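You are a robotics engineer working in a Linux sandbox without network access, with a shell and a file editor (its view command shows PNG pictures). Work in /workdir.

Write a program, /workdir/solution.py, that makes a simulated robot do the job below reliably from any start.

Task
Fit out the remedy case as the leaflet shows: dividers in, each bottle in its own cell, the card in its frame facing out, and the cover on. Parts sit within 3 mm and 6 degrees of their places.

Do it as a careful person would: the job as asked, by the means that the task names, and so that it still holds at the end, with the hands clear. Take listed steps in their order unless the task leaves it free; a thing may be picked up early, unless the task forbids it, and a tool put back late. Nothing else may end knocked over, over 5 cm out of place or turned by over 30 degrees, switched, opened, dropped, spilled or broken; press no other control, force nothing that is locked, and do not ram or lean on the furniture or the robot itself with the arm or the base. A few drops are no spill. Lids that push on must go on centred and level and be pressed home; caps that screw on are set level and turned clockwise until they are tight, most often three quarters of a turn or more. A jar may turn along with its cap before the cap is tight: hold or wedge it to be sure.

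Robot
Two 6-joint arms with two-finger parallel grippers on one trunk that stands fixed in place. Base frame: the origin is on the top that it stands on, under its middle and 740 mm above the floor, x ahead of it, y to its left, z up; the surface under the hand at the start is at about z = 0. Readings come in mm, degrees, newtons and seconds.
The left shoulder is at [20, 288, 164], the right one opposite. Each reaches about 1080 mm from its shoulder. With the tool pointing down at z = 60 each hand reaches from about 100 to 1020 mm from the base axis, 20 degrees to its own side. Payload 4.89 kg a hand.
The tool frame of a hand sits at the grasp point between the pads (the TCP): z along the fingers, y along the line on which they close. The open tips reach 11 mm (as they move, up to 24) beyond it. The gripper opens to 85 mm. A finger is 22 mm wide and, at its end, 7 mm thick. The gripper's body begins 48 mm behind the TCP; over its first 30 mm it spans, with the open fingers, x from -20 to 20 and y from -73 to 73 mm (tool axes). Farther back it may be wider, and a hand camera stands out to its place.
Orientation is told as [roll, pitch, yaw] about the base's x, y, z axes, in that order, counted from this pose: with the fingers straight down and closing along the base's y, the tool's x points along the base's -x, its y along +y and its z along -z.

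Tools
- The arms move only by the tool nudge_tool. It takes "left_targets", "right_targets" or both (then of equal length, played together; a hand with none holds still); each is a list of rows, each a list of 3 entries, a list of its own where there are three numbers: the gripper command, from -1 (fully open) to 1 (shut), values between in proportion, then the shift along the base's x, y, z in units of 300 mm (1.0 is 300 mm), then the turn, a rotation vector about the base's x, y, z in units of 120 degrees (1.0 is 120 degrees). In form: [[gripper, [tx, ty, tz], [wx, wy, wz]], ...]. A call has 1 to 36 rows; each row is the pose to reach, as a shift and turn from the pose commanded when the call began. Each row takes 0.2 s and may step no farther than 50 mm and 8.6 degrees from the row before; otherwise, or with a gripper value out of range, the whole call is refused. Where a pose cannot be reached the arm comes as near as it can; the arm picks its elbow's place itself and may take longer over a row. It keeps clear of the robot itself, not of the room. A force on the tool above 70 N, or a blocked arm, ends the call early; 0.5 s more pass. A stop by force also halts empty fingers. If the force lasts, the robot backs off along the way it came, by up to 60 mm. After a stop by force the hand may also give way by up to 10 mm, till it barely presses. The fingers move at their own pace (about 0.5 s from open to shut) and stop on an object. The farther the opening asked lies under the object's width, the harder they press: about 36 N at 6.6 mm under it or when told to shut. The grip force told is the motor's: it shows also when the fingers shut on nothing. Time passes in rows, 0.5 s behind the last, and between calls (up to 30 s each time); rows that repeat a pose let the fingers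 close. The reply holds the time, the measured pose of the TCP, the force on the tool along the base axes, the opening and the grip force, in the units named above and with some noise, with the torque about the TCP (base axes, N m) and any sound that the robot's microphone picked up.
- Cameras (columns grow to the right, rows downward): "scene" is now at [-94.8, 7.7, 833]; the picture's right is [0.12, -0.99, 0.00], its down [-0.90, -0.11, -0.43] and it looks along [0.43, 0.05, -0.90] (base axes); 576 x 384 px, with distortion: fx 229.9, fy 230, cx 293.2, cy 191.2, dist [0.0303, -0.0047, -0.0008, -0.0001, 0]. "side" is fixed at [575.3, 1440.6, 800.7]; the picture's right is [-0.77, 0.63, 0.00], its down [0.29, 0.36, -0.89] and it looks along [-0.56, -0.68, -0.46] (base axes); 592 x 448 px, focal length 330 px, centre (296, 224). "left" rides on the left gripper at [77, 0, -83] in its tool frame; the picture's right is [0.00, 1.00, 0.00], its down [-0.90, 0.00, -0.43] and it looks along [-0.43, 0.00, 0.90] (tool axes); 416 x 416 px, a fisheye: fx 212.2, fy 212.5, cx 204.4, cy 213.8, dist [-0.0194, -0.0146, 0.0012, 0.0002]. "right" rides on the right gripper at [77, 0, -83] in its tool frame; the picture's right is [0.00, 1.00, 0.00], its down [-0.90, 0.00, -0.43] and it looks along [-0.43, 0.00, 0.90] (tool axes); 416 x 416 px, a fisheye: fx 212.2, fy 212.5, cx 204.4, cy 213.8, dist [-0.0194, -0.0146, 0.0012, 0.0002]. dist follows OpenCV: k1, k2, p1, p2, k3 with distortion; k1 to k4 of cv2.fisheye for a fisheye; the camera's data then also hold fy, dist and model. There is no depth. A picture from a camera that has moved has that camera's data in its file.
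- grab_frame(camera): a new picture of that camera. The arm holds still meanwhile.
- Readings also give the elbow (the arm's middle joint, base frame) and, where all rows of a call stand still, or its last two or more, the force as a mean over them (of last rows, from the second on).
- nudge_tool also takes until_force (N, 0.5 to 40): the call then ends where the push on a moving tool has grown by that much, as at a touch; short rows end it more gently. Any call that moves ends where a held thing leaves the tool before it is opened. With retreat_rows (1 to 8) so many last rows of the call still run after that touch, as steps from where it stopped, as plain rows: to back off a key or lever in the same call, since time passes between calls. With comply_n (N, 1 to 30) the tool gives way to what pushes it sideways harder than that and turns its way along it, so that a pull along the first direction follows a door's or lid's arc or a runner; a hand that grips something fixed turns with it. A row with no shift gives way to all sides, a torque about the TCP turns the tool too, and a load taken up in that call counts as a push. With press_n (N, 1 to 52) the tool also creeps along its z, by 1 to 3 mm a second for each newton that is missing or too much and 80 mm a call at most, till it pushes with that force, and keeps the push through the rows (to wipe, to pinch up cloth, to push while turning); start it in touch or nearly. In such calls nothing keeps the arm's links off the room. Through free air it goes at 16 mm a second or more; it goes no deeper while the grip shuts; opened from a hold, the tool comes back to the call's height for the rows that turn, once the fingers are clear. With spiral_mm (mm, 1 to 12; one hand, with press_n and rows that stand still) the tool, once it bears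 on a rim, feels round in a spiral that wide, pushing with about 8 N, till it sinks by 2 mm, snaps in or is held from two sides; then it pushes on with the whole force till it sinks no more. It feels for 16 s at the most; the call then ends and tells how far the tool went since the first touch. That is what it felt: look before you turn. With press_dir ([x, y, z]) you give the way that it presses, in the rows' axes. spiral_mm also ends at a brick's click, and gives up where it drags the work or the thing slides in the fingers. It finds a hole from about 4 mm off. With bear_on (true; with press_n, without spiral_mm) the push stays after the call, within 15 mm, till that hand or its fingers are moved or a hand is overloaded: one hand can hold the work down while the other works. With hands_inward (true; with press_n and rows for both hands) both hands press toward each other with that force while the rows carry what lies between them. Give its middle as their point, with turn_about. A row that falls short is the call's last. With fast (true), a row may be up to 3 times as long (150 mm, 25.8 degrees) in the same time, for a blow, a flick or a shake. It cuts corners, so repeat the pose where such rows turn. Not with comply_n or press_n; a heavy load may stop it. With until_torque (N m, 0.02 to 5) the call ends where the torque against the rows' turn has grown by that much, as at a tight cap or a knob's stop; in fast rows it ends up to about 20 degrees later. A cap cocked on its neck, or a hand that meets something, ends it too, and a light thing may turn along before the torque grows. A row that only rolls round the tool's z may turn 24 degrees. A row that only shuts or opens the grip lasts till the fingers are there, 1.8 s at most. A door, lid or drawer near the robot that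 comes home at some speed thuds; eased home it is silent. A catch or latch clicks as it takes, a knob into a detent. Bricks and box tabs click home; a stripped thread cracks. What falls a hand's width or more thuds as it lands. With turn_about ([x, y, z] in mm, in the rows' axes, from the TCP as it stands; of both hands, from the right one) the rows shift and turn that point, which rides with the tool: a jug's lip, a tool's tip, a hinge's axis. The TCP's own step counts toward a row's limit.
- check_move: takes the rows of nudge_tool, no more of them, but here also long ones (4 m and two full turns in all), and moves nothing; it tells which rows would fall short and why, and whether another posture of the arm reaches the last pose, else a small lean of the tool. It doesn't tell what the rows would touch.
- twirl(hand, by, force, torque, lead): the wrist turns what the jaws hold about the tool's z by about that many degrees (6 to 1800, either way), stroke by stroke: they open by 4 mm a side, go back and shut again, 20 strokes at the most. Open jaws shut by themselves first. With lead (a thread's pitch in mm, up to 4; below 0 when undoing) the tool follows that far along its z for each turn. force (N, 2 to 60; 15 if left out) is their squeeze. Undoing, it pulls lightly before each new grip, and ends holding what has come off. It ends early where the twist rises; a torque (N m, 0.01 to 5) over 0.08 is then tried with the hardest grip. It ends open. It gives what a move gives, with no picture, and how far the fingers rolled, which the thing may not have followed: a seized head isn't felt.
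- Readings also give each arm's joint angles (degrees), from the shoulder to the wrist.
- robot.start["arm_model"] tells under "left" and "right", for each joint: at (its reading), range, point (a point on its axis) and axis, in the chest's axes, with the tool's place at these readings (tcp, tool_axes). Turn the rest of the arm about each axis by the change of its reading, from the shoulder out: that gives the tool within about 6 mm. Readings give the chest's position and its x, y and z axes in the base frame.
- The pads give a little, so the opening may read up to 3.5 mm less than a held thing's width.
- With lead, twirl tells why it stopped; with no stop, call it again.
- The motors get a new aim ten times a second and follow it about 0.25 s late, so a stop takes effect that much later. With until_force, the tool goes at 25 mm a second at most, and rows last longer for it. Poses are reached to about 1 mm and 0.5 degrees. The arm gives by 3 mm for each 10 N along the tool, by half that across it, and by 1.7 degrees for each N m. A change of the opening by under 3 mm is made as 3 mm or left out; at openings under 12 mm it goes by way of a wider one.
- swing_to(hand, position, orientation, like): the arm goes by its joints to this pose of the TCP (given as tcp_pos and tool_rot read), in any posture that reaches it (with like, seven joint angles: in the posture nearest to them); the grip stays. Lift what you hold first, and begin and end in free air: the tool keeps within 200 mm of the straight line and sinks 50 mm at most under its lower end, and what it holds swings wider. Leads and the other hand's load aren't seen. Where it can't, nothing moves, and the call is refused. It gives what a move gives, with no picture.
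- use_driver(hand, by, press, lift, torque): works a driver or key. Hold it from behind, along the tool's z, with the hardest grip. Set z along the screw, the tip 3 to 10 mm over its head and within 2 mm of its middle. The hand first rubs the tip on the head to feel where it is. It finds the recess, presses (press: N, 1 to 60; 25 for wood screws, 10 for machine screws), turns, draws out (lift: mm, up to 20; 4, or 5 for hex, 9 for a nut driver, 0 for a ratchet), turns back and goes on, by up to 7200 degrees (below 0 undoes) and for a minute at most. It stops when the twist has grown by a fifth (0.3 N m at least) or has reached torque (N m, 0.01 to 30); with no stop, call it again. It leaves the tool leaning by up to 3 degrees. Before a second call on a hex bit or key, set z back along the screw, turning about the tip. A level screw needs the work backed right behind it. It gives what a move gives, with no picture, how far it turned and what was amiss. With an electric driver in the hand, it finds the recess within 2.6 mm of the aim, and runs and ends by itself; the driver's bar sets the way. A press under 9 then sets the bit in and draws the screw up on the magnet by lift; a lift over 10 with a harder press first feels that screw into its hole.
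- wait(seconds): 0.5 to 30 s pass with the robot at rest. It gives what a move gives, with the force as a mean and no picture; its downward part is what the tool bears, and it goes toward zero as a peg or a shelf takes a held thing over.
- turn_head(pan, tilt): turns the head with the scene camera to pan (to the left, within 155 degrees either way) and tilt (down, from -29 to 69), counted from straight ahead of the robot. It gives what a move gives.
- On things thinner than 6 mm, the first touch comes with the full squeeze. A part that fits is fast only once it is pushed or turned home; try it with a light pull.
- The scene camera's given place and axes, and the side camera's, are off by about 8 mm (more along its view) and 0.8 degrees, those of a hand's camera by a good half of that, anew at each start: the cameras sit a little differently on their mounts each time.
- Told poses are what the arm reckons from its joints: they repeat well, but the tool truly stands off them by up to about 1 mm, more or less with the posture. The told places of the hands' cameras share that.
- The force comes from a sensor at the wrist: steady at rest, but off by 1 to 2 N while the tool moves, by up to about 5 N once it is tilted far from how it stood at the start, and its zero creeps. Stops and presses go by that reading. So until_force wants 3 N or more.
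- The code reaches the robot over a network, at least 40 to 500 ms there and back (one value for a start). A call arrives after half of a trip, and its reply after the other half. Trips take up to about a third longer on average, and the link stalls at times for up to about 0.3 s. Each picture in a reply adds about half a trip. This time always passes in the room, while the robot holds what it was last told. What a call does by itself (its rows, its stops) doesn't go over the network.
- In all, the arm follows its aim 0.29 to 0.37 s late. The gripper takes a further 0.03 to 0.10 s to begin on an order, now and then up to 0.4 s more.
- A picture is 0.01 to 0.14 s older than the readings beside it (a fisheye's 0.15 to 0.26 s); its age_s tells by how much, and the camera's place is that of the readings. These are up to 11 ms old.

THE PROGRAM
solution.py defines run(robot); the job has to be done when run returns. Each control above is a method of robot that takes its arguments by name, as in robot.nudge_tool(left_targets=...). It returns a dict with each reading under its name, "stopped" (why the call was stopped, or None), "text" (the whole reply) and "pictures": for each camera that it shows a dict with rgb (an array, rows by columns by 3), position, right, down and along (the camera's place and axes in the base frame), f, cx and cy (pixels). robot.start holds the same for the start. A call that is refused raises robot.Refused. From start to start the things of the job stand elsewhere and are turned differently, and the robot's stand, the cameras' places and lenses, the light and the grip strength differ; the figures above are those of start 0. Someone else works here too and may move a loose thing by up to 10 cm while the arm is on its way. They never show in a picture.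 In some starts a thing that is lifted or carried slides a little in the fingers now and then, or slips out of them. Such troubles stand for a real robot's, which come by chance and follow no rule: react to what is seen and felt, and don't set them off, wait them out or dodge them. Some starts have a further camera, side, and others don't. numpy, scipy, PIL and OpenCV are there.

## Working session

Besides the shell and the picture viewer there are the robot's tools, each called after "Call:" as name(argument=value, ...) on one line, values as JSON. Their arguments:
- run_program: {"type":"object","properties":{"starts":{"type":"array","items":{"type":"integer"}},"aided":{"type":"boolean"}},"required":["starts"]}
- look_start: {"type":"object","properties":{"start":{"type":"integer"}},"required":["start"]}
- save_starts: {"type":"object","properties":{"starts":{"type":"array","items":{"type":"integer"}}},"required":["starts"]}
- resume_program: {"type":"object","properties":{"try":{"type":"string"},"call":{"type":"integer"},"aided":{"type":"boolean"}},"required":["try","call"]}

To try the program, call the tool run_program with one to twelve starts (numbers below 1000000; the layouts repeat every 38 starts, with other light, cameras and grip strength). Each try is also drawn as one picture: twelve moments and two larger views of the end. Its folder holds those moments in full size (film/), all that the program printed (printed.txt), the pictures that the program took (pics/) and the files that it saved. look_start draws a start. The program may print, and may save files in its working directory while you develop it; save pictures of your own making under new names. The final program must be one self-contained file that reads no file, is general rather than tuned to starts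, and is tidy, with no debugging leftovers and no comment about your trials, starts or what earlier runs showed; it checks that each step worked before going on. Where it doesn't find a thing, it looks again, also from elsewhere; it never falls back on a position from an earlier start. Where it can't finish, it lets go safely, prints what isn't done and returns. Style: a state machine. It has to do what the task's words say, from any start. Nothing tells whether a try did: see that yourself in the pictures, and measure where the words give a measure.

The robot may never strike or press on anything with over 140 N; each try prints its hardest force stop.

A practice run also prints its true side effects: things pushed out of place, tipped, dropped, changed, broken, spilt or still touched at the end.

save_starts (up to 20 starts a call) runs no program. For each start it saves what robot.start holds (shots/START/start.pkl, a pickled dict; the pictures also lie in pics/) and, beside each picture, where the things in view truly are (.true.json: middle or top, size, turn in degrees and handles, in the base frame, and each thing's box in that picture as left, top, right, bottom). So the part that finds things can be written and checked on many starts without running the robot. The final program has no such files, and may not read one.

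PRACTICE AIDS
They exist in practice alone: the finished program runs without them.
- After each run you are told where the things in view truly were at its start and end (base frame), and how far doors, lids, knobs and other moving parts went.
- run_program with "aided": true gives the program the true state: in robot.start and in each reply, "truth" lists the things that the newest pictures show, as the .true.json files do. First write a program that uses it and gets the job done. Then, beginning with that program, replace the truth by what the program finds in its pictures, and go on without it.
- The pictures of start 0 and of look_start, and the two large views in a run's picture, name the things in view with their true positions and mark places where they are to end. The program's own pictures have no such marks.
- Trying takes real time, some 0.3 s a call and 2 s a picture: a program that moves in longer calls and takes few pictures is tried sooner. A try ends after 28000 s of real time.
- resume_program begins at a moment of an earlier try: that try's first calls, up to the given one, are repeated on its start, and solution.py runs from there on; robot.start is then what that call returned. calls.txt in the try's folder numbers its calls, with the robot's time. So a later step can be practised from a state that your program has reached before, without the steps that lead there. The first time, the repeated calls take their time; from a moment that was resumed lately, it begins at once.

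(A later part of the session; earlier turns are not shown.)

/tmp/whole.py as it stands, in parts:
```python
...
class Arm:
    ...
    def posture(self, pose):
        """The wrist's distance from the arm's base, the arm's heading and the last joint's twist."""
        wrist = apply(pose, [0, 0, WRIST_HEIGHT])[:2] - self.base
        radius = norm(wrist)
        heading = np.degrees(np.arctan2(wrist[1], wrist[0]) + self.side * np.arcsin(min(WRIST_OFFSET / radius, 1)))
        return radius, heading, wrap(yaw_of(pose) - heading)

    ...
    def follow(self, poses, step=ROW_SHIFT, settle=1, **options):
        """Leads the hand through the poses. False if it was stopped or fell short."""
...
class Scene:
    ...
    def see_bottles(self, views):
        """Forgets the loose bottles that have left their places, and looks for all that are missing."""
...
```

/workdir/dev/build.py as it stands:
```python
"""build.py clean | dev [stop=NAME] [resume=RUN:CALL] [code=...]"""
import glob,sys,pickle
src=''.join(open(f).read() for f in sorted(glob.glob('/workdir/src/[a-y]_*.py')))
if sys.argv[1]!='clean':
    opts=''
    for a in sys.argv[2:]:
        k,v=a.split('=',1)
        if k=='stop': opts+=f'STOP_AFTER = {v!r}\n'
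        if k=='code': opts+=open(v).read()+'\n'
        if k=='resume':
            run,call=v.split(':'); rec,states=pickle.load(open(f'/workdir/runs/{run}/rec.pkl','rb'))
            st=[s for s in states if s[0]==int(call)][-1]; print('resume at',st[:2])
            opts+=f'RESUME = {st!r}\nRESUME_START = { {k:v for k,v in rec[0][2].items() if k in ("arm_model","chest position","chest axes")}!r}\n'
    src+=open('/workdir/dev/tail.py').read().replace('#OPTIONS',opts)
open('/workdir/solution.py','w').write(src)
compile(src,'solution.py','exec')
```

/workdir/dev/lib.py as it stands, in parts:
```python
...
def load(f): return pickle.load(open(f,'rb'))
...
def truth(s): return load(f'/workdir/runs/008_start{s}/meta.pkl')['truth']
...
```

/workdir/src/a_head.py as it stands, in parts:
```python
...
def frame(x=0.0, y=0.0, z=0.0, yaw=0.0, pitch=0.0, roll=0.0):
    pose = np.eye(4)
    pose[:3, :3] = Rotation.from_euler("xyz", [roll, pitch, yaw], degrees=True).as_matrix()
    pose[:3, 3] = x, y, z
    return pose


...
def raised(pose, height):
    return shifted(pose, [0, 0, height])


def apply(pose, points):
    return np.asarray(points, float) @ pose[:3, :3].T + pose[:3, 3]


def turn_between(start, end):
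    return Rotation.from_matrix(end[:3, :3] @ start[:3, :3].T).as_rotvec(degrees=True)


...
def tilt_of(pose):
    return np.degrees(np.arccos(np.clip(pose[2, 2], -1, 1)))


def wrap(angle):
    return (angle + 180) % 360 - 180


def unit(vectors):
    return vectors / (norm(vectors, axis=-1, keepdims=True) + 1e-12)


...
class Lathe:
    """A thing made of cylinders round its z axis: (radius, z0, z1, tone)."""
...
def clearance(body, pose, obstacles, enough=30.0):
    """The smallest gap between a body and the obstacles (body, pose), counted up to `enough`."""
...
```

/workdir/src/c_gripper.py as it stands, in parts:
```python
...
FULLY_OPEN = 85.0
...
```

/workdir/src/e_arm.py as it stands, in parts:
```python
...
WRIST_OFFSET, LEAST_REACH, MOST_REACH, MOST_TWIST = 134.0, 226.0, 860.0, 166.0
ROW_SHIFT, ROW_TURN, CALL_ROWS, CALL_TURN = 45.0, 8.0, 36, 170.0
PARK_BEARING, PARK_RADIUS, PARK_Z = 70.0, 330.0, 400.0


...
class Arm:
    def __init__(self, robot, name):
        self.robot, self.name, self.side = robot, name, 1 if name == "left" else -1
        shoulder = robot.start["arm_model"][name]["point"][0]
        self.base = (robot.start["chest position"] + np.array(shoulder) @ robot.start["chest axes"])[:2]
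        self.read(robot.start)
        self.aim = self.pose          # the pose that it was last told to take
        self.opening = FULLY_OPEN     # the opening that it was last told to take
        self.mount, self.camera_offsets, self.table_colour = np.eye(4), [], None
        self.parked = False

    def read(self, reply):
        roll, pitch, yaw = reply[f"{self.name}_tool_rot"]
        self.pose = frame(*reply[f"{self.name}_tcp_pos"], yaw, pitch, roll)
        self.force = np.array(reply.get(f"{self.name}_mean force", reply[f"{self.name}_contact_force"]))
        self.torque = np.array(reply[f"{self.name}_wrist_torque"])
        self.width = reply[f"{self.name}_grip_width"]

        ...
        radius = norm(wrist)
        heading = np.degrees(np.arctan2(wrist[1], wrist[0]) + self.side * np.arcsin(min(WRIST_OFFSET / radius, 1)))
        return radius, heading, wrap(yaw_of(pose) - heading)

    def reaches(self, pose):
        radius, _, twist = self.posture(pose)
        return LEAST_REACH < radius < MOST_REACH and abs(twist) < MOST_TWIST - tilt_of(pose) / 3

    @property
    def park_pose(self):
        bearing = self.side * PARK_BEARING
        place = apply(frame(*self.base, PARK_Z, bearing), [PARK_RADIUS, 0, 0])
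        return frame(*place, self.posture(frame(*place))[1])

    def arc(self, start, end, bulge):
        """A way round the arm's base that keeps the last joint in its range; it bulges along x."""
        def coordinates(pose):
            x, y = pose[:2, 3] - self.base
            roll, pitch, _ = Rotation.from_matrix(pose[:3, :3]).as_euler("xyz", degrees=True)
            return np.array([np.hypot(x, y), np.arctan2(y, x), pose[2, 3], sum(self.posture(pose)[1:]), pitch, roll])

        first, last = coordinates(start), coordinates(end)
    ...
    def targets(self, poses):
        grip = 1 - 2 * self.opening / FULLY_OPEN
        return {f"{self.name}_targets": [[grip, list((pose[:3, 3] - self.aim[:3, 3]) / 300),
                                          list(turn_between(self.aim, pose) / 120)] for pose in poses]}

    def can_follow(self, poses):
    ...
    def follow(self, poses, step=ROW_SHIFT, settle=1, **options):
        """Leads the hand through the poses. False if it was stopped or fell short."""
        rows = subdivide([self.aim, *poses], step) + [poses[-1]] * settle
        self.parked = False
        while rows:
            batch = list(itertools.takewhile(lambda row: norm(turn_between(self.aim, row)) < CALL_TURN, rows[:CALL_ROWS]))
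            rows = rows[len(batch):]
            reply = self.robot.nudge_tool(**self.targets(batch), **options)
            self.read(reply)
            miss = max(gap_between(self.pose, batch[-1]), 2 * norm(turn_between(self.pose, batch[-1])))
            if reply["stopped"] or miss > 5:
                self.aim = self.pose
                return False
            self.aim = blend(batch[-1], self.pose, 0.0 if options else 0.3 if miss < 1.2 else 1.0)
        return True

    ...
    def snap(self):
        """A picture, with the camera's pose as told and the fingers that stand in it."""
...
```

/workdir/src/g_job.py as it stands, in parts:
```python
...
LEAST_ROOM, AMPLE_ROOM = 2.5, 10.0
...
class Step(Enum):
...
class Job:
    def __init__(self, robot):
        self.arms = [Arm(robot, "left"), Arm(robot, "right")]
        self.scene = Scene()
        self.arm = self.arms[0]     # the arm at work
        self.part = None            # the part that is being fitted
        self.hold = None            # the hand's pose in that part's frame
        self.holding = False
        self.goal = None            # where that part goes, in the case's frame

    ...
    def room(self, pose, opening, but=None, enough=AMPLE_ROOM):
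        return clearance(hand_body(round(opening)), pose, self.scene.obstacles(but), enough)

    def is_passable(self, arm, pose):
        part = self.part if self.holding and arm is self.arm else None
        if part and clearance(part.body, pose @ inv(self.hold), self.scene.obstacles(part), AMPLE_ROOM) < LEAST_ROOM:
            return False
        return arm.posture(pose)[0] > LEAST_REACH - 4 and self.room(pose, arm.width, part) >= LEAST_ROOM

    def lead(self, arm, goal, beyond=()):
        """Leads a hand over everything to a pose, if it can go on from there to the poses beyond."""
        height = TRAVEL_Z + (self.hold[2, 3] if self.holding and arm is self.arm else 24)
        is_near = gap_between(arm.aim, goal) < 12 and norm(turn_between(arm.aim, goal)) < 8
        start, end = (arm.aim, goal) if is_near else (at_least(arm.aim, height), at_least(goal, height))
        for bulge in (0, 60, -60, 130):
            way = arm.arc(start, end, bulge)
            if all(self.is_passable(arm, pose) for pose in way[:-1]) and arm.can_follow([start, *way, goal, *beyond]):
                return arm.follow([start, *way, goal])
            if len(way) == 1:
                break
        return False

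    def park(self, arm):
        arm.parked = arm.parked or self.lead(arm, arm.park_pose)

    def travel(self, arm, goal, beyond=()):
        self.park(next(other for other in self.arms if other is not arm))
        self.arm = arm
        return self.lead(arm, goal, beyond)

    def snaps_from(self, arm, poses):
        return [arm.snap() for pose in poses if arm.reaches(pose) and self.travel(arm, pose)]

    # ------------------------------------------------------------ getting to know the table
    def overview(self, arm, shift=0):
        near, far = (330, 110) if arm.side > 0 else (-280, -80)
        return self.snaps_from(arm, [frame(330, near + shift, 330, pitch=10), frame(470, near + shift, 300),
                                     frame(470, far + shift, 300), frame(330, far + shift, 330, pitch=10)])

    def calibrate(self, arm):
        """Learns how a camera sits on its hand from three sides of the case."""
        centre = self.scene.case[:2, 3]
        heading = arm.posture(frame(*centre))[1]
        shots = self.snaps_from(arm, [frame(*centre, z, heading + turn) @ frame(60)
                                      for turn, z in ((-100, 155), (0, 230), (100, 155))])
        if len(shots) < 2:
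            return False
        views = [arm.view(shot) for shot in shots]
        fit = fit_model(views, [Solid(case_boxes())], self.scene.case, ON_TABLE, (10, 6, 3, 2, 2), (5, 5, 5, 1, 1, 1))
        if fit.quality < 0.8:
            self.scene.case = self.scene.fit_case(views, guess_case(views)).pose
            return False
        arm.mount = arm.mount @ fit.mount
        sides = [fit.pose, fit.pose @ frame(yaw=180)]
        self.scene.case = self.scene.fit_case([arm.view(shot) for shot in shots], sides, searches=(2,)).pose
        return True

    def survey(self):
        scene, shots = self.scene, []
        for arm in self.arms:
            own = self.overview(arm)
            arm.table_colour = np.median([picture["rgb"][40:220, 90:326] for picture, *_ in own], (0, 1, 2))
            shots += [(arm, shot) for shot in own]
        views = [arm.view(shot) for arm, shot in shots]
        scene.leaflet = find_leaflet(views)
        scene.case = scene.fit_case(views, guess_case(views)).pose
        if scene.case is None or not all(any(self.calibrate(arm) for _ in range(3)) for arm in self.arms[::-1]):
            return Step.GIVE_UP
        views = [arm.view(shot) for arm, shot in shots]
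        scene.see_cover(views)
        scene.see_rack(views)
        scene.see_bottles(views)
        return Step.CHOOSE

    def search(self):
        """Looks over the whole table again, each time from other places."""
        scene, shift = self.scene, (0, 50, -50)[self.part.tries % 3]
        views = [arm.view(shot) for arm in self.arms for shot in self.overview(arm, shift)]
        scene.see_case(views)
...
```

```bash
cd /workdir; cut -c1-260 runs/009_start0/log.txt | head -150
```

```text
SURVEY 
  #2 4s r rows 16  pos [172.2, -730.4, 400.0] rot [-0.1, 0.0, -93.9] F [0.0, -0.2, 0.0] T [0.05, 0.02, -0.01] w 85.1 
     TRUTH yarrow dropper bottle [176.0, -314.0, 52.0] yaw 82.0 -> [226.0, -359.0, 17.0] yaw 48.0 tilt 90
  #4 8s l rows 11  pos [330.2, 329.8, 329.9] rot [0.0, 9.9, 0.1] F [0.3, 0.0, 0.0] T [0.01, 0.04, -0.01] w 85.1 
  #5 grab_frame
  #7 10s l rows 7  pos [470.0, 329.7, 299.7] rot [0.1, 0.0, 0.1] F [-0.7, -0.5, -0.2] T [0.06, -0.1, 0.0] w 85.1 
  #8 grab_frame
  #10 14s l rows 9  pos [470.0, 110.2, 299.9] rot [0.1, 0.0, 0.1] F [-0.1, 0.0, 0.3] T [-0.01, -0.03, 0.01] w 85.1 
  #11 grab_frame
  #13 16s l rows 7  pos [330.2, 109.8, 330.0] rot [-0.3, 10.1, 0.1] F [0.4, -0.1, 0.0] T [0.02, 0.05, -0.02] w 85.1 
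  #14 grab_frame
  #16 24s l rows 30  pos [172.9, 730.0, 400.2] rot [0.0, -0.1, 93.7] F [0.2, -0.6, -0.1] T [0.08, 0.01, 0.0] w 85.1 
  #18 28s r rows 16  pos [329.6, -280.2, 329.7] rot [-0.1, 10.0, 0.1] F [0.2, -0.1, -0.3] T [0.03, 0.01, -0.02] w 85.1 
  #19 grab_frame
  #21 31s r rows 7  pos [470.0, -280.2, 300.2] rot [0.1, 0.0, 0.1] F [0.0, -0.6, -0.6] T [0.09, 0.0, 0.01] w 85.1 
  #22 grab_frame
  #24 34s r rows 9  pos [469.8, -79.8, 299.9] rot [0.1, 0.0, 0.1] F [-0.1, -0.4, -0.2] T [0.08, -0.02, 0.02] w 85.1 
  #25 grab_frame
  #27 36s r rows 7  pos [330.2, -80.1, 329.7] rot [0.0, 10.0, 0.1] F [0.1, 0.2, -0.5] T [0.0, 0.02, 0.02] w 85.1 
  #28 grab_frame
     fit survey q 0.56 n 3358 at [259.4, 46.1, 0.0, 0.0, 0.0, 93.7] moved [1.5, 1.1, 0.0, 0.0, 0.0, 0.7]
     fit survey q 0.31 n 3088 at [236.6, 66.3, 0.0, 0.0, 0.0, 4.3] moved [0.9, -0.9, 0.0, 0.0, 0.0, 1.3]
     fit survey q 0.28 n 2883 at [246.0, 240.1, 0.0, 0.0, 0.0, 0.3] moved [0.4, 0.5, 0.0, 0.0, 0.0, 0.3]
  #30 46s r rows 10  pos [299.1, 1.3, 154.7] rot [0.1, -0.2, -48.6] F [0.5, -0.6, 0.4] T [0.11, 0.06, 0.03] w 85.1 
  #31 grab_frame
  #33 51s r rows 17  pos [296.9, 93.3, 229.8] rot [-0.3, 0.0, 51.1] F [0.0, -0.6, -0.1] T [0.11, 0.01, 0.0] w 85.1 
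  #34 grab_frame
  #36 56s r rows 17  pos [207.0, 74.6, 155.2] rot [0.0, 0.3, 151.7] F [0.2, -0.2, 0.1] T [0.04, 0.04, 0.01] w 85.1 
  #37 grab_frame
     fit calibrate q 0.90 n 1747 at [261.1, 47.4, 0.0, 0.0, 0.0, 93.6] moved [1.2, -1.8, 0.0, 0.0, 0.0, -0.1]
     fit calibrate q 0.90 n 1746 at [261.1, 47.4, 0.0, 0.0, 0.0, 93.6] moved [-0.0, -0.0, 0.0, 0.0, 0.0, 0.0]
     fit calibrate q 0.96 n 1747 at [261.1, 47.4, 0.0, 0.0, 0.0, -86.4] moved [0.0, 0.0, 0.0, 0.0, 0.0, 0.0]
  #38 check fails: right hand would fall short: row 26 (row 26: joint 6 at its end (1 is at the shoulder); short by 18.0 mm and 204.0 degrees; another posture of the arm reaches the last pose)
  #39 check fails: right hand would fall short: row 26 (row 26: joint 6 at its end (1 is at the shoulder); short by 20.0 mm and 198.0 degrees; another posture of the arm reaches the last pose)
  #40 check fails: right hand would fall short: row 26 (row 26: joint 6 at its end (1 is at the shoulder); short by 17.0 mm and 209.0 degrees; another posture of the arm reaches the last pose)
  #41 check fails: right hand would fall short: row 26 (row 26: joint 6 at its end (1 is at the shoulder); short by 21.0 mm and 193.0 degrees; another posture of the arm reaches the last pose)
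  #42 check fails: left hand would fall short: row 26, 27, 28, 29, 30, 31, 32, 33, 34 (row 26: joint 6 at its end (1 is at the shoulder); short by 12.0 mm and 111.0 degrees; no clear posture reaches the last pose from here)
  #43 check fails: left hand would fall short: row 26, 27, 28, 29, 30, 31, 32, 33, 34 (row 26: joint 6 at its end (1 is at the shoulder); short by 13.0 mm and 109.0 degrees; no clear posture reaches the last pose from here)
  #44 check fails: left hand would fall short: row 26, 27, 28, 29, 30, 31, 32, 33, 34 (row 26: joint 6 at its end (1 is at the shoulder); short by 12.0 mm and 113.0 degrees; no clear posture reaches the last pose from here)
  #45 check fails: left hand would fall short: row 26, 27, 28, 29, 30, 31, 32, 33, 34 (row 26: joint 6 at its end (1 is at the shoulder); short by 13.0 mm and 108.0 degrees; no clear posture reaches the last pose from here)
  #46 check fails: right hand would fall short: row 26 (row 26: joint 6 at its end (1 is at the shoulder); short by 18.0 mm and 204.0 degrees; another posture of the arm reaches the last pose)
  #47 check fails: right hand would fall short: row 26 (row 26: joint 6 at its end (1 is at the shoulder); short by 20.0 mm and 198.0 degrees; another posture of the arm reaches the last pose)
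  #48 check fails: right hand would fall short: row 26 (row 26: joint 6 at its end (1 is at the shoulder); short by 17.0 mm and 209.0 degrees; another posture of the arm reaches the last pose)
  #49 check fails: right hand would fall short: row 26 (row 26: joint 6 at its end (1 is at the shoulder); short by 21.0 mm and 193.0 degrees; another posture of the arm reaches the last pose)
  #50 check fails: left hand would fall short: row 20, 21 (row 20: the arm would meet the other arm; short by 56.0 mm and 7.0 degrees; no clear posture reaches the last pose from here; it does with the tool turned by [0.0, 15.0, 0.0] degrees about the base axe
  #51 check fails: left hand would fall short: row 20, 21 (row 20: the arm would meet the other arm; short by 57.0 mm and 7.0 degrees; no clear posture reaches the last pose from here; it does with the tool turned by [0.0, 15.0, 0.0] degrees about the base axe
  #52 check fails: left hand would fall short: row 19, 20, 21 (row 19: the arm would meet the other arm; short by 3.0 mm and 0.0 degrees; no clear posture reaches the last pose from here; it does with the tool turned by [0.0, 15.0, 0.0] degrees about the base 
  #53 check fails: left hand would fall short: row 20, 21 (row 20: the arm would meet the other arm; short by 59.0 mm and 6.0 degrees; no clear posture reaches the last pose from here; it does with the tool turned by [0.0, 15.0, 0.0] degrees about the base axe
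  #54 check fails: right hand would fall short: row 26 (row 26: joint 6 at its end (1 is at the shoulder); short by 18.0 mm and 204.0 degrees; another posture of the arm reaches the last pose)
  #55 check fails: right hand would fall short: row 26 (row 26: joint 6 at its end (1 is at the shoulder); short by 20.0 mm and 198.0 degrees; another posture of the arm reaches the last pose)
  #56 check fails: right hand would fall short: row 26 (row 26: joint 6 at its end (1 is at the shoulder); short by 17.0 mm and 209.0 degrees; another posture of the arm reaches the last pose)
  #57 check fails: right hand would fall short: row 26 (row 26: joint 6 at its end (1 is at the shoulder); short by 21.0 mm and 193.0 degrees; another posture of the arm reaches the last pose)
  #58 check fails: left hand would fall short: row 19, 20 (row 19: the arm would meet the other arm; short by 16.0 mm and 1.0 degrees; no clear posture reaches the last pose from here; it does with the tool turned by [-15.0, -3.0, 0.0] degrees about the base a
  #59 check fails: left hand would fall short: row 19, 20 (row 19: the arm would meet the other arm; short by 16.0 mm and 1.0 degrees; no clear posture reaches the last pose from here; it does with the tool turned by [-15.0, -3.0, 0.0] degrees about the base a
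  #60 check fails: left hand would fall short: row 19, 20 (row 19: the arm would meet the other arm; short by 15.0 mm and 1.0 degrees; no clear posture reaches the last pose from here; it does with the tool turned by [-15.0, -3.0, 0.0] degrees about the base a
  #61 check fails: left hand would fall short: row 19, 20 (row 19: the arm would meet the other arm; short by 17.0 mm and 1.0 degrees; no clear posture reaches the last pose from here; it does with the tool turned by [-15.0, -3.0, 0.0] degrees about the base a
  #62 check fails: right hand would fall short: row 26 (row 26: joint 6 at its end (1 is at the shoulder); short by 18.0 mm and 204.0 degrees; another posture of the arm reaches the last pose)
  #63 check fails: right hand would fall short: row 26 (row 26: joint 6 at its end (1 is at the shoulder); short by 20.0 mm and 198.0 degrees; another posture of the arm reaches the last pose)
  #64 check fails: right hand would fall short: row 26 (row 26: joint 6 at its end (1 is at the shoulder); short by 17.0 mm and 209.0 degrees; another posture of the arm reaches the last pose)
  #65 check fails: right hand would fall short: row 26 (row 26: joint 6 at its end (1 is at the shoulder); short by 21.0 mm and 193.0 degrees; another posture of the arm reaches the last pose)
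  #66 check fails: left hand would fall short: row 26, 27, 28, 29, 30, 31, 32, 33, 34 (row 26: joint 6 at its end (1 is at the shoulder); short by 12.0 mm and 111.0 degrees; no clear posture reaches the last pose from here)
  #67 check fails: left hand would fall short: row 26, 27, 28, 29, 30, 31, 32, 33, 34 (row 26: joint 6 at its end (1 is at the shoulder); short by 13.0 mm and 109.0 degrees; no clear posture reaches the last pose from here)
  #68 check fails: left hand would fall short: row 26, 27, 28, 29, 30, 31, 32, 33, 34 (row 26: joint 6 at its end (1 is at the shoulder); short by 12.0 mm and 113.0 degrees; no clear posture reaches the last pose from here)
  #69 check fails: left hand would fall short: row 26, 27, 28, 29, 30, 31, 32, 33, 34 (row 26: joint 6 at its end (1 is at the shoulder); short by 13.0 mm and 108.0 degrees; no clear posture reaches the last pose from here)
  #70 check fails: right hand would fall short: row 26 (row 26: joint 6 at its end (1 is at the shoulder); short by 18.0 mm and 204.0 degrees; another posture of the arm reaches the last pose)
  #71 check fails: right hand would fall short: row 26 (row 26: joint 6 at its end (1 is at the shoulder); short by 20.0 mm and 198.0 degrees; another posture of the arm reaches the last pose)
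  #72 check fails: right hand would fall short: row 26 (row 26: joint 6 at its end (1 is at the shoulder); short by 17.0 mm and 209.0 degrees; another posture of the arm reaches the last pose)
  #73 check fails: right hand would fall short: row 26 (row 26: joint 6 at its end (1 is at the shoulder); short by 21.0 mm and 193.0 degrees; another posture of the arm reaches the last pose)
  #74 check fails: left hand would fall short: row 20, 21 (row 20: the arm would meet the other arm; short by 56.0 mm and 7.0 degrees; no clear posture reaches the last pose from here; it does with the tool turned by [0.0, 15.0, 0.0] degrees about the base axe
  #75 check fails: left hand would fall short: row 20, 21 (row 20: the arm would meet the other arm; short by 57.0 mm and 7.0 degrees; no clear posture reaches the last pose from here; it does with the tool turned by [0.0, 15.0, 0.0] degrees about the base axe
  #76 check fails: left hand would fall short: row 19, 20, 21 (row 19: the arm would meet the other arm; short by 3.0 mm and 0.0 degrees; no clear posture reaches the last pose from here; it does with the tool turned by [0.0, 15.0, 0.0] degrees about the base 
  #77 check fails: left hand would fall short: row 20, 21 (row 20: the arm would meet the other arm; short by 59.0 mm and 6.0 degrees; no clear posture reaches the last pose from here; it does with the tool turned by [0.0, 15.0, 0.0] degrees about the base axe
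  #78 check fails: right hand would fall short: row 26 (row 26: joint 6 at its end (1 is at the shoulder); short by 18.0 mm and 204.0 degrees; another posture of the arm reaches the last pose)
  #79 check fails: right hand would fall short: row 26 (row 26: joint 6 at its end (1 is at the shoulder); short by 20.0 mm and 198.0 degrees; another posture of the arm reaches the last pose)
  #80 check fails: right hand would fall short: row 26 (row 26: joint 6 at its end (1 is at the shoulder); short by 17.0 mm and 209.0 degrees; another posture of the arm reaches the last pose)
  #81 check fails: right hand would fall short: row 26 (row 26: joint 6 at its end (1 is at the shoulder); short by 21.0 mm and 193.0 degrees; another posture of the arm reaches the last pose)
  #82 check fails: left hand would fall short: row 19, 20 (row 19: the arm would meet the other arm; short by 16.0 mm and 1.0 degrees; no clear posture reaches the last pose from here; it does with the tool turned by [-15.0, -3.0, 0.0] degrees about the base a
  #83 check fails: left hand would fall short: row 19, 20 (row 19: the arm would meet the other arm; short by 16.0 mm and 1.0 degrees; no clear posture reaches the last pose from here; it does with the tool turned by [-15.0, -3.0, 0.0] degrees about the base a
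  #84 check fails: left hand would fall short: row 19, 20 (row 19: the arm would meet the other arm; short by 15.0 mm and 1.0 degrees; no clear posture reaches the last pose from here; it does with the tool turned by [-15.0, -3.0, 0.0] degrees about the base a
  #85 check fails: left hand would fall short: row 19, 20 (row 19: the arm would meet the other arm; short by 17.0 mm and 1.0 degrees; no clear posture reaches the last pose from here; it does with the tool turned by [-15.0, -3.0, 0.0] degrees about the base a
  #86 check fails: right hand would fall short: row 26 (row 26: joint 6 at its end (1 is at the shoulder); short by 18.0 mm and 204.0 degrees; another posture of the arm reaches the last pose)
  #87 check fails: right hand would fall short: row 26 (row 26: joint 6 at its end (1 is at the shoulder); short by 20.0 mm and 198.0 degrees; another posture of the arm reaches the last pose)
  #88 check fails: right hand would fall short: row 26 (row 26: joint 6 at its end (1 is at the shoulder); short by 17.0 mm and 209.0 degrees; another posture of the arm reaches the last pose)
  #89 check fails: right hand would fall short: row 26 (row 26: joint 6 at its end (1 is at the shoulder); short by 21.0 mm and 193.0 degrees; another posture of the arm reaches the last pose)
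  #90 check fails: left hand would fall short: row 26, 27, 28, 29, 30, 31, 32, 33, 34 (row 26: joint 6 at its end (1 is at the shoulder); short by 12.0 mm and 111.0 degrees; no clear posture reaches the last pose from here)
  #91 check fails: left hand would fall short: row 26, 27, 28, 29, 30, 31, 32, 33, 34 (row 26: joint 6 at its end (1 is at the shoulder); short by 13.0 mm and 109.0 degrees; no clear posture reaches the last pose from here)
  #92 check fails: left hand would fall short: row 26, 27, 28, 29, 30, 31, 32, 33, 34 (row 26: joint 6 at its end (1 is at the shoulder); short by 12.0 mm and 113.0 degrees; no clear posture reaches the last pose from here)
  #93 check fails: left hand would fall short: row 26, 27, 28, 29, 30, 31, 32, 33, 34 (row 26: joint 6 at its end (1 is at the shoulder); short by 13.0 mm and 108.0 degrees; no clear posture reaches the last pose from here)
  #94 check fails: right hand would fall short: row 26 (row 26: joint 6 at its end (1 is at the shoulder); short by 18.0 mm and 204.0 degrees; another posture of the arm reaches the last pose)
  #95 check fails: right hand would fall short: row 26 (row 26: joint 6 at its end (1 is at the shoulder); short by 20.0 mm and 198.0 degrees; another posture of the arm reaches the last pose)
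  #96 check fails: right hand would fall short: row 26 (row 26: joint 6 at its end (1 is at the shoulder); short by 17.0 mm and 209.0 degrees; another posture of the arm reaches the last pose)
  #97 check fails: right hand would fall short: row 26 (row 26: joint 6 at its end (1 is at the shoulder); short by 21.0 mm and 193.0 degrees; another posture of the arm reaches the last pose)
  #98 check fails: left hand would fall short: row 20, 21 (row 20: the arm would meet the other arm; short by 56.0 mm and 7.0 degrees; no clear posture reaches the last pose from here; it does with the tool turned by [0.0, 15.0, 0.0] degrees about the base axe
  #99 check fails: left hand would fall short: row 20, 21 (row 20: the arm would meet the other arm; short by 57.0 mm and 7.0 degrees; no clear posture reaches the last pose from here; it does with the tool turned by [0.0, 15.0, 0.0] degrees about the base axe
  #100 check fails: left hand would fall short: row 19, 20, 21 (row 19: the arm would meet the other arm; short by 3.0 mm and 0.0 degrees; no clear posture reaches the last pose from here; it does with the tool turned by [0.0, 15.0, 0.0] degrees about the base
  #101 check fails: left hand would fall short: row 20, 21 (row 20: the arm would meet the other arm; short by 59.0 mm and 6.0 degrees; no clear posture reaches the last pose from here; it does with the tool turned by [0.0, 15.0, 0.0] degrees about the base ax
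  #102 check fails: right hand would fall short: row 26 (row 26: joint 6 at its end (1 is at the shoulder); short by 18.0 mm and 204.0 degrees; another posture of the arm reaches the last pose)
  #103 check fails: right hand would fall short: row 26 (row 26: joint 6 at its end (1 is at the shoulder); short by 20.0 mm and 198.0 degrees; another posture of the arm reaches the last pose)
  #104 check fails: right hand would fall short: row 26 (row 26: joint 6 at its end (1 is at the shoulder); short by 17.0 mm and 209.0 degrees; another posture of the arm reaches the last pose)
  #105 check fails: right hand would fall short: row 26 (row 26: joint 6 at its end (1 is at the shoulder); short by 21.0 mm and 193.0 degrees; another posture of the arm reaches the last pose)
  #106 check fails: left hand would fall short: row 19, 20 (row 19: the arm would meet the other arm; short by 16.0 mm and 1.0 degrees; no clear posture reaches the last pose from here; it does with the tool turned by [-15.0, -3.0, 0.0] degrees about the base 
  #107 check fails: left hand would fall short: row 19, 20 (row 19: the arm would meet the other arm; short by 16.0 mm and 1.0 degrees; no clear posture reaches the last pose from here; it does with the tool turned by [-15.0, -3.0, 0.0] degrees about the base 
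  #108 check fails: left hand would fall short: row 19, 20 (row 19: the arm would meet the other arm; short by 15.0 mm and 1.0 degrees; no clear posture reaches the last pose from here; it does with the tool turned by [-15.0, -3.0, 0.0] degrees about the base 
  #109 check fails: left hand would fall short: row 19, 20 (row 19: the arm would meet the other arm; short by 17.0 mm and 1.0 degrees; no clear posture reaches the last pose from here; it does with the tool turned by [-15.0, -3.0, 0.0] degrees about the base 
     cpu 11.7
GIVE_UP 
FINISH 
  #110 check fails: right hand would fall short: row 26 (row 26: joint 6 at its end (1 is at the shoulder); short by 18.0 mm and 204.0 degrees; another posture of the arm reaches the last pose)
  #111 check fails: right hand would fall short: row 26 (row 26: joint 6 at its end (1 is at the shoulder); short by 20.0 mm and 198.0 degrees; another posture of the arm reaches the last pose)
  #112 check fails: right hand would fall short: row 26 (row 26: joint 6 at its end (1 is at the shoulder); short by 17.0 mm and 209.0 degrees; another posture of the arm reaches the last pose)
  #113 check fails: right hand would fall short: row 26 (row 26: joint 6 at its end (1 is at the shoulder); short by 21.0 mm and 193.0 degrees; another posture of the arm reaches the last pose)
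```

```bash
cd /workdir; python3 - <<'EOF'
import json,glob,pickle,numpy as np
for s in range(38):
    T={}
    for f in glob.glob(f'shots/{s}/**/*.true.json',recursive=True):
        for t in json.load(open(f))['things']: T[t['name'],tuple(t['centre'])]=t
    d=pickle.load(open(f'shots/{s}/start.pkl','rb'))
    out=[]
    for (n,c),t in T.items():
        for b,side in (((60,420),'L'),((60,-420),'R')):
            v=np.subtract(c[:2],b); r=np.hypot(*v)
            if r<235 and 'bottle' in n: out.append('%s %s r%.0f b%.0f'%(side,n.split()[1][:4],r,np.degrees(np.arctan2(v[1],v[0]))))
        if 'bottle' in n and np.hypot(*c[:2])<125: out.append('mast %s %s'%(n.split()[1][:4],c[:2]))
    print(s,len(T),'shoulders L %.0f R %.0f'%(-d['left_joint angles'][0]-90,d['right_joint angles'][0]+90),out)
EOF
```

```text
0 16 shoulders L -107 R 77 ['R drop r157 b42', 'R drop r212 b28', 'R pill r186 b79']
1 16 shoulders L -23 R 115 ['mast spra (96.0, -40.0)', 'L pill r176 b-63', 'L pill r196 b-101']
2 16 shoulders L -68 R 112 ['R drop r188 b71']
3 16 shoulders L -68 R 129 []
4 16 shoulders L -97 R 89 ['R pill r155 b35']
5 16 shoulders L -115 R 78 []
6 16 shoulders L -72 R 116 ['L spra r222 b-57']
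7 16 shoulders L -77 R 111 ['mast pill (60.0, 90.0)']
8 16 shoulders L -110 R 74 ['R drop r179 b35']
9 16 shoulders L -107 R 81 ['mast spra (87.0, 42.0)', 'R spra r220 b80']
10 16 shoulders L -97 R 93 []
11 16 shoulders L -93 R 97 []
12 16 shoulders L -87 R 105 ['L drop r232 b-65', 'mast spra (74.0, 45.0)', 'R spra r203 b53']
13 16 shoulders L -106 R 95 ['mast drop (92.0, -72.0)', 'R spra r234 b91', 'R pill r232 b59']
14 16 shoulders L 2 R 132 []
15 16 shoulders L -110 R 64 ['mast drop (5.0, -120.0)', 'R drop r152 b17', 'R spra r208 b38']
16 16 shoulders L -96 R 92 []
17 16 shoulders L -76 R 105 ['mast pill (101.0, -20.0)']
18 16 shoulders L -110 R 66 ['R spra r191 b83']
19 16 shoulders L -87 R 105 ['mast spra (96.0, 29.0)']
20 16 shoulders L -62 R 117 []
21 16 shoulders L -108 R 70 []
22 16 shoulders L -106 R 85 ['R drop r224 b30']
23 16 shoulders L -64 R 124 []
24 16 shoulders L -120 R 57 ['R drop r229 b18', 'R pill r224 b85']
25 16 shoulders L -90 R 102 ['R pill r192 b48']
26 16 shoulders L -100 R 96 []
27 16 shoulders L -106 R 89 ['mast spra (61.0, -82.0)', 'mast pill (101.0, -5.0)']
28 16 shoulders L -96 R 100 ['R spra r226 b93']
29 16 shoulders L -110 R 91 ['R drop r179 b62', 'R pill r159 b93']
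30 16 shoulders L -78 R 113 ['mast spra (72.0, 91.0)']
31 16 shoulders L -102 R 89 ['mast drop (-17.0, 105.0)', 'R drop r201 b52', 'R spra r219 b105']
32 16 shoulders L -94 R 98 ['mast drop (113.0, 45.0)', 'R spra r231 b67']
33 16 shoulders L -111 R 66 ['R spra r215 b68']
34 16 shoulders L -117 R 63 ['R drop r175 b23']
35 16 shoulders L -103 R 80 ['mast drop (34.0, -85.0)', 'R spra r209 b42', 'R pill r233 b20']
36 16 shoulders L -112 R 90 ['R drop r204 b102', 'R drop r223 b44', 'mast drop (93.0, -16.0)', 'R drop r141 b50', 'mast spra (54.0, -84.0)', 'R spra r218 b73', 'R pill r232 b-12']
37 16 shoulders L -111 R 66 ['mast drop (92.0, -10.0)', 'R drop r198 b92', 'R spra r158 b33']
```

```bash
cd /workdir; cat > dev/exp1.py <<'EOF'
def _exp(self):
    a,b=self.arms
    r=a.robot
    self.lead(b,b.park_pose)
    # check_move with turns beyond 180
    _,h,tw=a.posture(a.pose)
    a.follow([raised(a.aim,60)])
    p=a.aim; a.follow([frame(*p[:3,3],h-75),frame(*p[:3,3],h-150)])
    for name,angles in (('unwrapped',np.arange(20,301,20)),('wrapped',wrap(np.arange(20,301,20))),('one',[300])):
        rep=r.check_move(left_targets=[[-1,[0,0,0],[0,0,float(x)/120]] for x in angles])
        print(name,rep['text'][:100])
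    try:
        rep=r.nudge_tool(left_targets=[[-1,[0,0,0],[0,0,float(x)/120]] for x in np.arange(1,31)*8.0]); print('nudge',rep['stopped'],wrap(rep['left_tool_rot'][2]-h))
    except r.Refused as e: print(e)
    return Step.DONE
Job.survey=_exp
EOF
python3 dev/build.py dev code=dev/exp1.py
```

```text
(no output)
```

Call:
run_program(starts=[34,8,2,31], aided=true)

```text
start 34: the program ran to its end; ended at 22 s after 9 calls; force stops 0; side effects: none; picture: runs/010_start34/film.png
truly, at the start (base frame, mm): walnut remedy case middle [270.0, 29.0, 24.0], turned 84.0 degrees; long divider middle [291.0, 318.0, 22.0], turned -68.0 degrees; long divider middle [325.0, 331.0, 22.0], turned -68.0 degrees; short divider middle [191.0, 277.0, 22.0], turned -68.0 degrees; short divider middle [225.0, 290.0, 22.0], turned -68.0 degrees; short divider middle [258.0, 304.0, 22.0], turned -68.0 degrees; yarrow dropper bottle middle [413.0, -155.0, 52.0], turned 21.0 degrees; arnica dropper bottle middle [137.0, -48.0, 52.0], turned 163.0 degrees; valerian dropper bottle middle [221.0, -352.0, 52.0], turned -147.0 degrees; nettle dropper bottle middle [371.0, -356.0, 52.0], turned -90.0 degrees; sage spray bottle middle [473.0, -182.0, 47.0], turned 126.0 degrees; chamomile spray bottle middle [487.0, -289.0, 47.0], turned 77.0 degrees; hawthorn spray bottle middle [421.0, -288.0, 47.0], turned 179.0 degrees; juniper spray bottle middle [512.0, -121.0, 47.0], turned 86.0 degrees; skullcap pill bottle middle [105.0, 72.0, 35.0], turned 146.0 degrees; fennel pill bottle middle [343.0, -243.0, 35.0], turned 109.0 degrees
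truly, at the end (base frame, mm): walnut remedy case middle [270.0, 29.0, 24.0], turned 84.0 degrees; long divider middle [291.0, 318.0, 22.0], turned -68.0 degrees; long divider middle [325.0, 331.0, 22.0], turned -68.0 degrees; short divider middle [191.0, 277.0, 22.0], turned -68.0 degrees; short divider middle [225.0, 290.0, 22.0], turned -68.0 degrees; short divider middle [258.0, 304.0, 22.0], turned -68.0 degrees; yarrow dropper bottle middle [413.0, -155.0, 52.0], turned 21.0 degrees; arnica dropper bottle middle [137.0, -48.0, 52.0], turned 163.0 degrees; valerian dropper bottle middle [268.0, -400.0, 17.0], turned -135.0 degrees; nettle dropper bottle middle [371.0, -356.0, 52.0], turned -90.0 degrees; sage spray bottle middle [473.0, -182.0, 47.0], turned 126.0 degrees; chamomile spray bottle middle [487.0, -289.0, 47.0], turned 77.0 degrees; hawthorn spray bottle middle [421.0, -288.0, 47.0], turned 179.0 degrees; juniper spray bottle middle [512.0, -121.0, 47.0], turned 86.0 degrees; skullcap pill bottle middle [105.0, 72.0, 35.0], turned 146.0 degrees; fennel pill bottle middle [343.0, -243.0, 35.0], turned 109.0 degrees
unwrapped every row is in reach
wrapped left hand would fall short: row 9, 10, 11, 12, 13, 14, 15 (row 9: joint 6 at its end (1 is at the sh
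one every row is in reach
nudge None 90.28938389824668
calls 9 real 17 cpu 1 tries 0000000000000000000

start 8: the program ran to its end; ended at 20 s after 8 calls; force stops 0; side effects: none; picture: runs/010_start8/film.png
truly, at the start (base frame, mm): walnut remedy case middle [315.0, 63.0, 24.0], turned -89.0 degrees; long divider middle [293.0, 308.0, 22.0], turned -61.0 degrees; long divider middle [325.0, 326.0, 22.0], turned -61.0 degrees; short divider middle [199.0, 256.0, 22.0], turned -61.0 degrees; short divider middle [230.0, 273.0, 22.0], turned -61.0 degrees; short divider middle [262.0, 291.0, 22.0], turned -61.0 degrees; yarrow dropper bottle middle [125.0, -109.0, 52.0], turned 25.0 degrees; arnica dropper bottle middle [142.0, 85.0, 52.0], turned -1.0 degrees; valerian dropper bottle middle [207.0, -317.0, 52.0], turned 84.0 degrees; nettle dropper bottle middle [616.0, -209.0, 52.0], turned 90.0 degrees; sage spray bottle middle [294.0, -150.0, 47.0], turned 158.0 degrees; chamomile spray bottle middle [503.0, 271.0, 47.0], turned -57.0 degrees; hawthorn spray bottle middle [579.0, -283.0, 47.0], turned 164.0 degrees; juniper spray bottle middle [315.0, -246.0, 47.0], turned -131.0 degrees; skullcap pill bottle middle [410.0, -367.0, 35.0], turned 114.0 degrees; fennel pill bottle middle [240.0, -92.0, 35.0], turned -180.0 degrees
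truly, at the end (base frame, mm): walnut remedy case middle [315.0, 63.0, 24.0], turned -89.0 degrees; long divider middle [293.0, 308.0, 22.0], turned -61.0 degrees; long divider middle [325.0, 326.0, 22.0], turned -61.0 degrees; short divider middle [199.0, 256.0, 22.0], turned -61.0 degrees; short divider middle [230.0, 273.0, 22.0], turned -61.0 degrees; short divider middle [262.0, 291.0, 22.0], turned -61.0 degrees; yarrow dropper bottle middle [125.0, -109.0, 52.0], turned 25.0 degrees; arnica dropper bottle middle [142.0, 85.0, 52.0], turned -1.0 degrees; valerian dropper bottle middle [258.0, -360.0, 17.0], turned 50.0 degrees; nettle dropper bottle middle [616.0, -209.0, 52.0], turned 90.0 degrees; sage spray bottle middle [294.0, -150.0, 47.0], turned 158.0 degrees; chamomile spray bottle middle [503.0, 271.0, 47.0], turned -57.0 degrees; hawthorn spray bottle middle [579.0, -283.0, 47.0], turned 164.0 degrees; juniper spray bottle middle [315.0, -246.0, 47.0], turned -131.0 degrees; skullcap pill bottle middle [410.0, -367.0, 35.0], turned 114.0 degrees; fennel pill bottle middle [240.0, -92.0, 35.0], turned -180.0 degrees
unwrapped every row is in reach
wrapped left hand would fall short: row 9, 10, 11, 12, 13, 14, 15 (row 9: joint 6 at its end (1 is at the sh
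one every row is in reach
nudge None 89.80541682299804
calls 8 real 18 cpu 1 tries 0000000000000000000

start 2: the program ran to its end; ended at 23 s after 8 calls; force stops 0; side effects: none; picture: runs/010_start2/film.png
truly, at the start (base frame, mm): walnut remedy case middle [310.0, 159.0, 24.0], turned -87.0 degrees; long divider middle [317.0, 377.0, 22.0], turned -75.0 degrees; long divider middle [352.0, 386.0, 22.0], turned -75.0 degrees; short divider middle [213.0, 349.0, 22.0], turned -75.0 degrees; short divider middle [248.0, 359.0, 22.0], turned -75.0 degrees; short divider middle [282.0, 368.0, 22.0], turned -75.0 degrees; yarrow dropper bottle middle [121.0, -242.0, 52.0], turned -17.0 degrees; arnica dropper bottle middle [332.0, 4.0, 52.0], turned -177.0 degrees; valerian dropper bottle middle [407.0, -227.0, 52.0], turned -176.0 degrees; nettle dropper bottle middle [477.0, -197.0, 52.0], turned -34.0 degrees; sage spray bottle middle [366.0, -67.0, 47.0], turned -168.0 degrees; chamomile spray bottle middle [295.0, -123.0, 47.0], turned 154.0 degrees; hawthorn spray bottle middle [226.0, -22.0, 47.0], turned -7.0 degrees; juniper spray bottle middle [223.0, -133.0, 47.0], turned 120.0 degrees; skullcap pill bottle middle [139.0, -137.0, 35.0], turned -17.0 degrees; fennel pill bottle middle [165.0, 203.0, 35.0], turned -173.0 degrees
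truly, at the end (base frame, mm): walnut remedy case middle [310.0, 159.0, 24.0], turned -87.0 degrees; long divider middle [317.0, 377.0, 22.0], turned -75.0 degrees; long divider middle [352.0, 386.0, 22.0], turned -75.0 degrees; short divider middle [213.0, 349.0, 22.0], turned -75.0 degrees; short divider middle [248.0, 359.0, 22.0], turned -75.0 degrees; short divider middle [282.0, 368.0, 22.0], turned -75.0 degrees; arnica dropper bottle middle [332.0, 4.0, 52.0], turned -177.0 degrees; valerian dropper bottle middle [407.0, -227.0, 52.0], turned -176.0 degrees; nettle dropper bottle middle [477.0, -197.0, 52.0], turned -34.0 degrees; sage spray bottle middle [366.0, -67.0, 47.0], turned -168.0 degrees; chamomile spray bottle middle [295.0, -123.0, 47.0], turned 154.0 degrees; hawthorn spray bottle middle [226.0, -22.0, 47.0], turned -7.0 degrees; juniper spray bottle middle [223.0, -133.0, 47.0], turned 120.0 degrees; fennel pill bottle middle [165.0, 203.0, 35.0], turned -173.0 degrees; ginger pill bottle middle [67.0, 65.0, 35.0], turned -85.0 degrees; cayenne pill bottle middle [168.0, 127.0, 35.0], turned -78.0 degrees
unwrapped every row is in reach
wrapped left hand would fall short: row 9, 10, 11, 12, 13, 14, 15 (row 9: joint 6 at its end (1 is at the sh
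one every row is in reach
nudge None 89.90875053914635
calls 8 real 22 cpu 1 tries 0000000000000000000

start 31: the program ran to its end; ended at 19 s after 8 calls; force stops 0; side effects: none; picture: runs/010_start31/film.png
truly, at the start (base frame, mm): walnut remedy case middle [207.0, 78.0, 24.0], turned 85.0 degrees; long divider middle [296.0, 364.0, 22.0], turned -68.0 degrees; long divider middle [330.0, 377.0, 22.0], turned -68.0 degrees; short divider middle [196.0, 324.0, 22.0], turned -68.0 degrees; short divider middle [229.0, 338.0, 22.0], turned -68.0 degrees; short divider middle [263.0, 351.0, 22.0], turned -68.0 degrees; yarrow dropper bottle middle [326.0, -167.0, 52.0], turned -82.0 degrees; arnica dropper bottle middle [-17.0, 105.0, 52.0], turned -97.0 degrees; valerian dropper bottle middle [185.0, -262.0, 52.0], turned -161.0 degrees; nettle dropper bottle middle [381.0, -241.0, 52.0], turned -89.0 degrees; sage spray bottle middle [272.0, -69.0, 47.0], turned 64.0 degrees; chamomile spray bottle middle [58.0, -136.0, 47.0], turned 32.0 degrees; hawthorn spray bottle middle [5.0, -208.0, 47.0], turned -5.0 degrees; juniper spray bottle middle [316.0, -294.0, 47.0], turned 70.0 degrees; skullcap pill bottle middle [131.0, -86.0, 35.0], turned 111.0 degrees; fennel pill bottle middle [166.0, -168.0, 35.0], turned -44.0 degrees
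truly, at the end (base frame, mm): walnut remedy case middle [207.0, 78.0, 24.0], turned 85.0 degrees; long divider middle [296.0, 364.0, 22.0], turned -68.0 degrees; long divider middle [330.0, 377.0, 22.0], turned -68.0 degrees; short divider middle [196.0, 324.0, 22.0], turned -68.0 degrees; short divider middle [229.0, 338.0, 22.0], turned -68.0 degrees; short divider middle [263.0, 351.0, 22.0], turned -68.0 degrees; yarrow dropper bottle middle [326.0, -167.0, 52.0], turned -82.0 degrees; arnica dropper bottle middle [-17.0, 105.0, 52.0], turned -97.0 degrees; valerian dropper bottle middle [185.0, -262.0, 52.0], turned -161.0 degrees; nettle dropper bottle middle [381.0, -241.0, 52.0], turned -89.0 degrees; sage spray bottle middle [272.0, -69.0, 47.0], turned 64.0 degrees; chamomile spray bottle middle [58.0, -136.0, 47.0], turned 32.0 degrees; hawthorn spray bottle middle [5.0, -208.0, 47.0], turned -5.0 degrees; juniper spray bottle middle [316.0, -294.0, 47.0], turned 70.0 degrees; skullcap pill bottle middle [131.0, -86.0, 35.0], turned 111.0 degrees; fennel pill bottle middle [166.0, -168.0, 35.0], turned -44.0 degrees
unwrapped every row is in reach
wrapped left hand would fall short: row 9, 10, 11, 12, 13, 14, 15 (row 9: joint 6 at its end (1 is at the sh
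one every row is in reach
nudge None 89.88584224199121
calls 8 real 16 cpu 1 tries 0000000000000000000
```

```bash
cd /workdir; python3 - <<'EOF'
s=open('src/e_arm.py').read()
s=s.replace('''ROW_SHIFT, ROW_TURN, CALL_ROWS, CALL_TURN = 45.0, 8.0, 36, 170.0
PARK_BEARING, PARK_RADIUS, PARK_Z = 70.0, 330.0, 400.0
''','''ROW_SHIFT, ROW_TURN, CALL_ROWS = 45.0, 8.0, 36
# The shoulder's housing swings round the arm's base low enough to catch the tallest bottles.
SHOULDER_BODY, SHOULDER_Z = Lathe([(62, 38, 188)]), 164.0
''')
s=s.replace('''    @property
    def park_pose(self):
        bearing = self.side * PARK_BEARING
        place = apply(frame(*self.base, PARK_Z, bearing), [PARK_RADIUS, 0, 0])
        return frame(*place, self.posture(frame(*place))[1])
''','''    def shoulder(self, pose):
        return frame(*self.base, SHOULDER_Z, self.posture(pose)[1] - self.side * 90, pitch=90)

    def folded(self, heading, z):
        """A pose with the arm drawn in and swung outward by the heading."""
        return frame(*self.base, z, self.side * heading) @ frame(290, -self.side * WRIST_OFFSET)
''')
s=s.replace('''        grip = 1 - 2 * self.opening / FULLY_OPEN
        return {f"{self.name}_targets": [[grip, list((pose[:3, 3] - self.aim[:3, 3]) / 300),
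                                          list(turn_between(self.aim, pose) / 120)] for pose in poses]}
''','''        """The rows for these poses; their turns count on beyond a half turn."""
        rows, last = [], np.zeros(3)
        for pose in poses:
            turn = turn_between(self.aim, pose)
            last = min(turn, turn - 360 * unit(turn), key=lambda option: norm(option - last))
            rows.append([1 - 2 * self.opening / FULLY_OPEN, list((pose[:3, 3] - self.aim[:3, 3]) / 300), list(last / 120)])
        return {f"{self.name}_targets": rows}
''')
s=s.replace('''            batch = list(itertools.takewhile(lambda row: norm(turn_between(self.aim, row)) < CALL_TURN, rows[:CALL_ROWS]))
            rows = rows[len(batch):]
''','''            batch, rows = rows[:size], rows[size:]
''').replace('''        self.parked = False
        while rows:''','''        size = CALL_ROWS if norm(turn_between(self.aim, poses[-1])) < 20 or tilt_of(poses[-1]) + tilt_of(self.aim) < 2 else 16
        self.parked = False
        while rows:''')
open('src/e_arm.py','w').write(s)
s=open('src/g_job.py').read()
s=s.replace('''        return arm.posture(pose)[0] > LEAST_REACH - 4 and self.room(pose, arm.width, part) >= LEAST_ROOM
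''','''        bottles = [(other.body, other.pose) for other in self.scene.parts
                   if other.is_bottle and other.pose is not None and other is not part]
        return (arm.posture(pose)[0] > LEAST_REACH - 4 and self.room(pose, arm.width, part) >= LEAST_ROOM
                and clearance(SHOULDER_BODY, arm.shoulder(pose), bottles) > 0)
''')
s=s.replace('''        arm.parked = arm.parked or self.lead(arm, arm.park_pose)
''','''        """Swings an arm far out if nothing stands in its shoulder's way, and else lifts it high."""
        if not arm.parked:
            lifted = arm.folded(max(arm.side * arm.posture(arm.aim)[1], 0), 600)
            arm.parked = self.is_mapped and self.lead(arm, arm.folded(94, 400)) or self.lead(arm, lifted)
''')
s=s.replace('''        self.holding = False
        self.goal''','''        self.holding = self.is_mapped = False
        self.goal''')
s=s.replace('''        scene.see_bottles(views)
        return Step.CHOOSE

    def search''','''        scene.see_bottles(views)
        self.is_mapped = True
        for arm in self.arms:
            arm.parked = False
        return Step.CHOOSE

    def search''')
s=s.replace('''        shots = self.snaps_from(arm, [frame(*centre, z, heading + turn) @ frame(60)
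                                      for turn, z in ((-100, 155), (0, 230), (100, 155))])
''','''        poses = [frame(*centre, z, heading + turn) @ frame(60)
                 for turn, z in ((-100, 155), (0, 230), (100, 155), (50, 170), (-50, 170))]
        shots = list(itertools.islice(self.snaps_from(arm, poses), 3))
''').replace('''        return [arm.snap() for pose in poses if arm.reaches(pose) and self.travel(arm, pose)]
''','''        return (arm.snap() for pose in poses if arm.reaches(pose) and self.travel(arm, pose))
''').replace("own = self.overview(arm)","own = list(self.overview(arm))")
s=s.replace("if all(self.is_passable(arm, pose) for pose in way[:-1]) and","if all(self.is_passable(arm, pose) for pose in way) and")
open('src/g_job.py','w').write(s)
EOF
cat > dev/exp1.py <<'EOF'
def _exp(self):
    a,b=self.arms
    self.park(a)
    print(self.lead(b,b.folded(-40,400)),self.lead(b,b.folded(40,400)),self.lead(b,frame(330,-280,330,pitch=10)))
    b.snap()
    print([(t['name'][:8],t['centre'],t['tilt']) for t in b.robot.truth.values() if 'dropper' in t['name']])
    return Step.DONE
Job.survey=_exp
EOF
python3 dev/build.py dev code=dev/exp1.py
cat > dev/log.py <<'EOF'
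"""log.py RUN [from] [to] [regex]: a run's log without repeats"""
import sys,re
lines=open(f'/workdir/runs/{sys.argv[1]}/log.txt').read().split('\n')
a=int(sys.argv[2]) if len(sys.argv)>2 else 0; b=int(sys.argv[3]) if len(sys.argv)>3 else 10**6
pat=sys.argv[4] if len(sys.argv)>4 else '.'
n=0; fails=0
for l in lines:
    m=re.match(r'\s+#(\d+)',l)
    if m: n=int(m.group(1))
    if not a<=n<=b or not re.search(pat,l): continue
    if 'check fails' in l:
        fails+=1
        if fails>2: continue
        l=l[:170]
    elif fails>2: print('  (%d failed checks)'%fails); fails=0
    else: fails=0
    if 'grab_frame' in l and pat=='.': l=l.split()[0]+' pic'
    print(re.sub(r'\.0\b','',l.replace(', ',',').replace("{'until_force': ","uf").strip())[:230])
EOF
```

```text
(no output)
```

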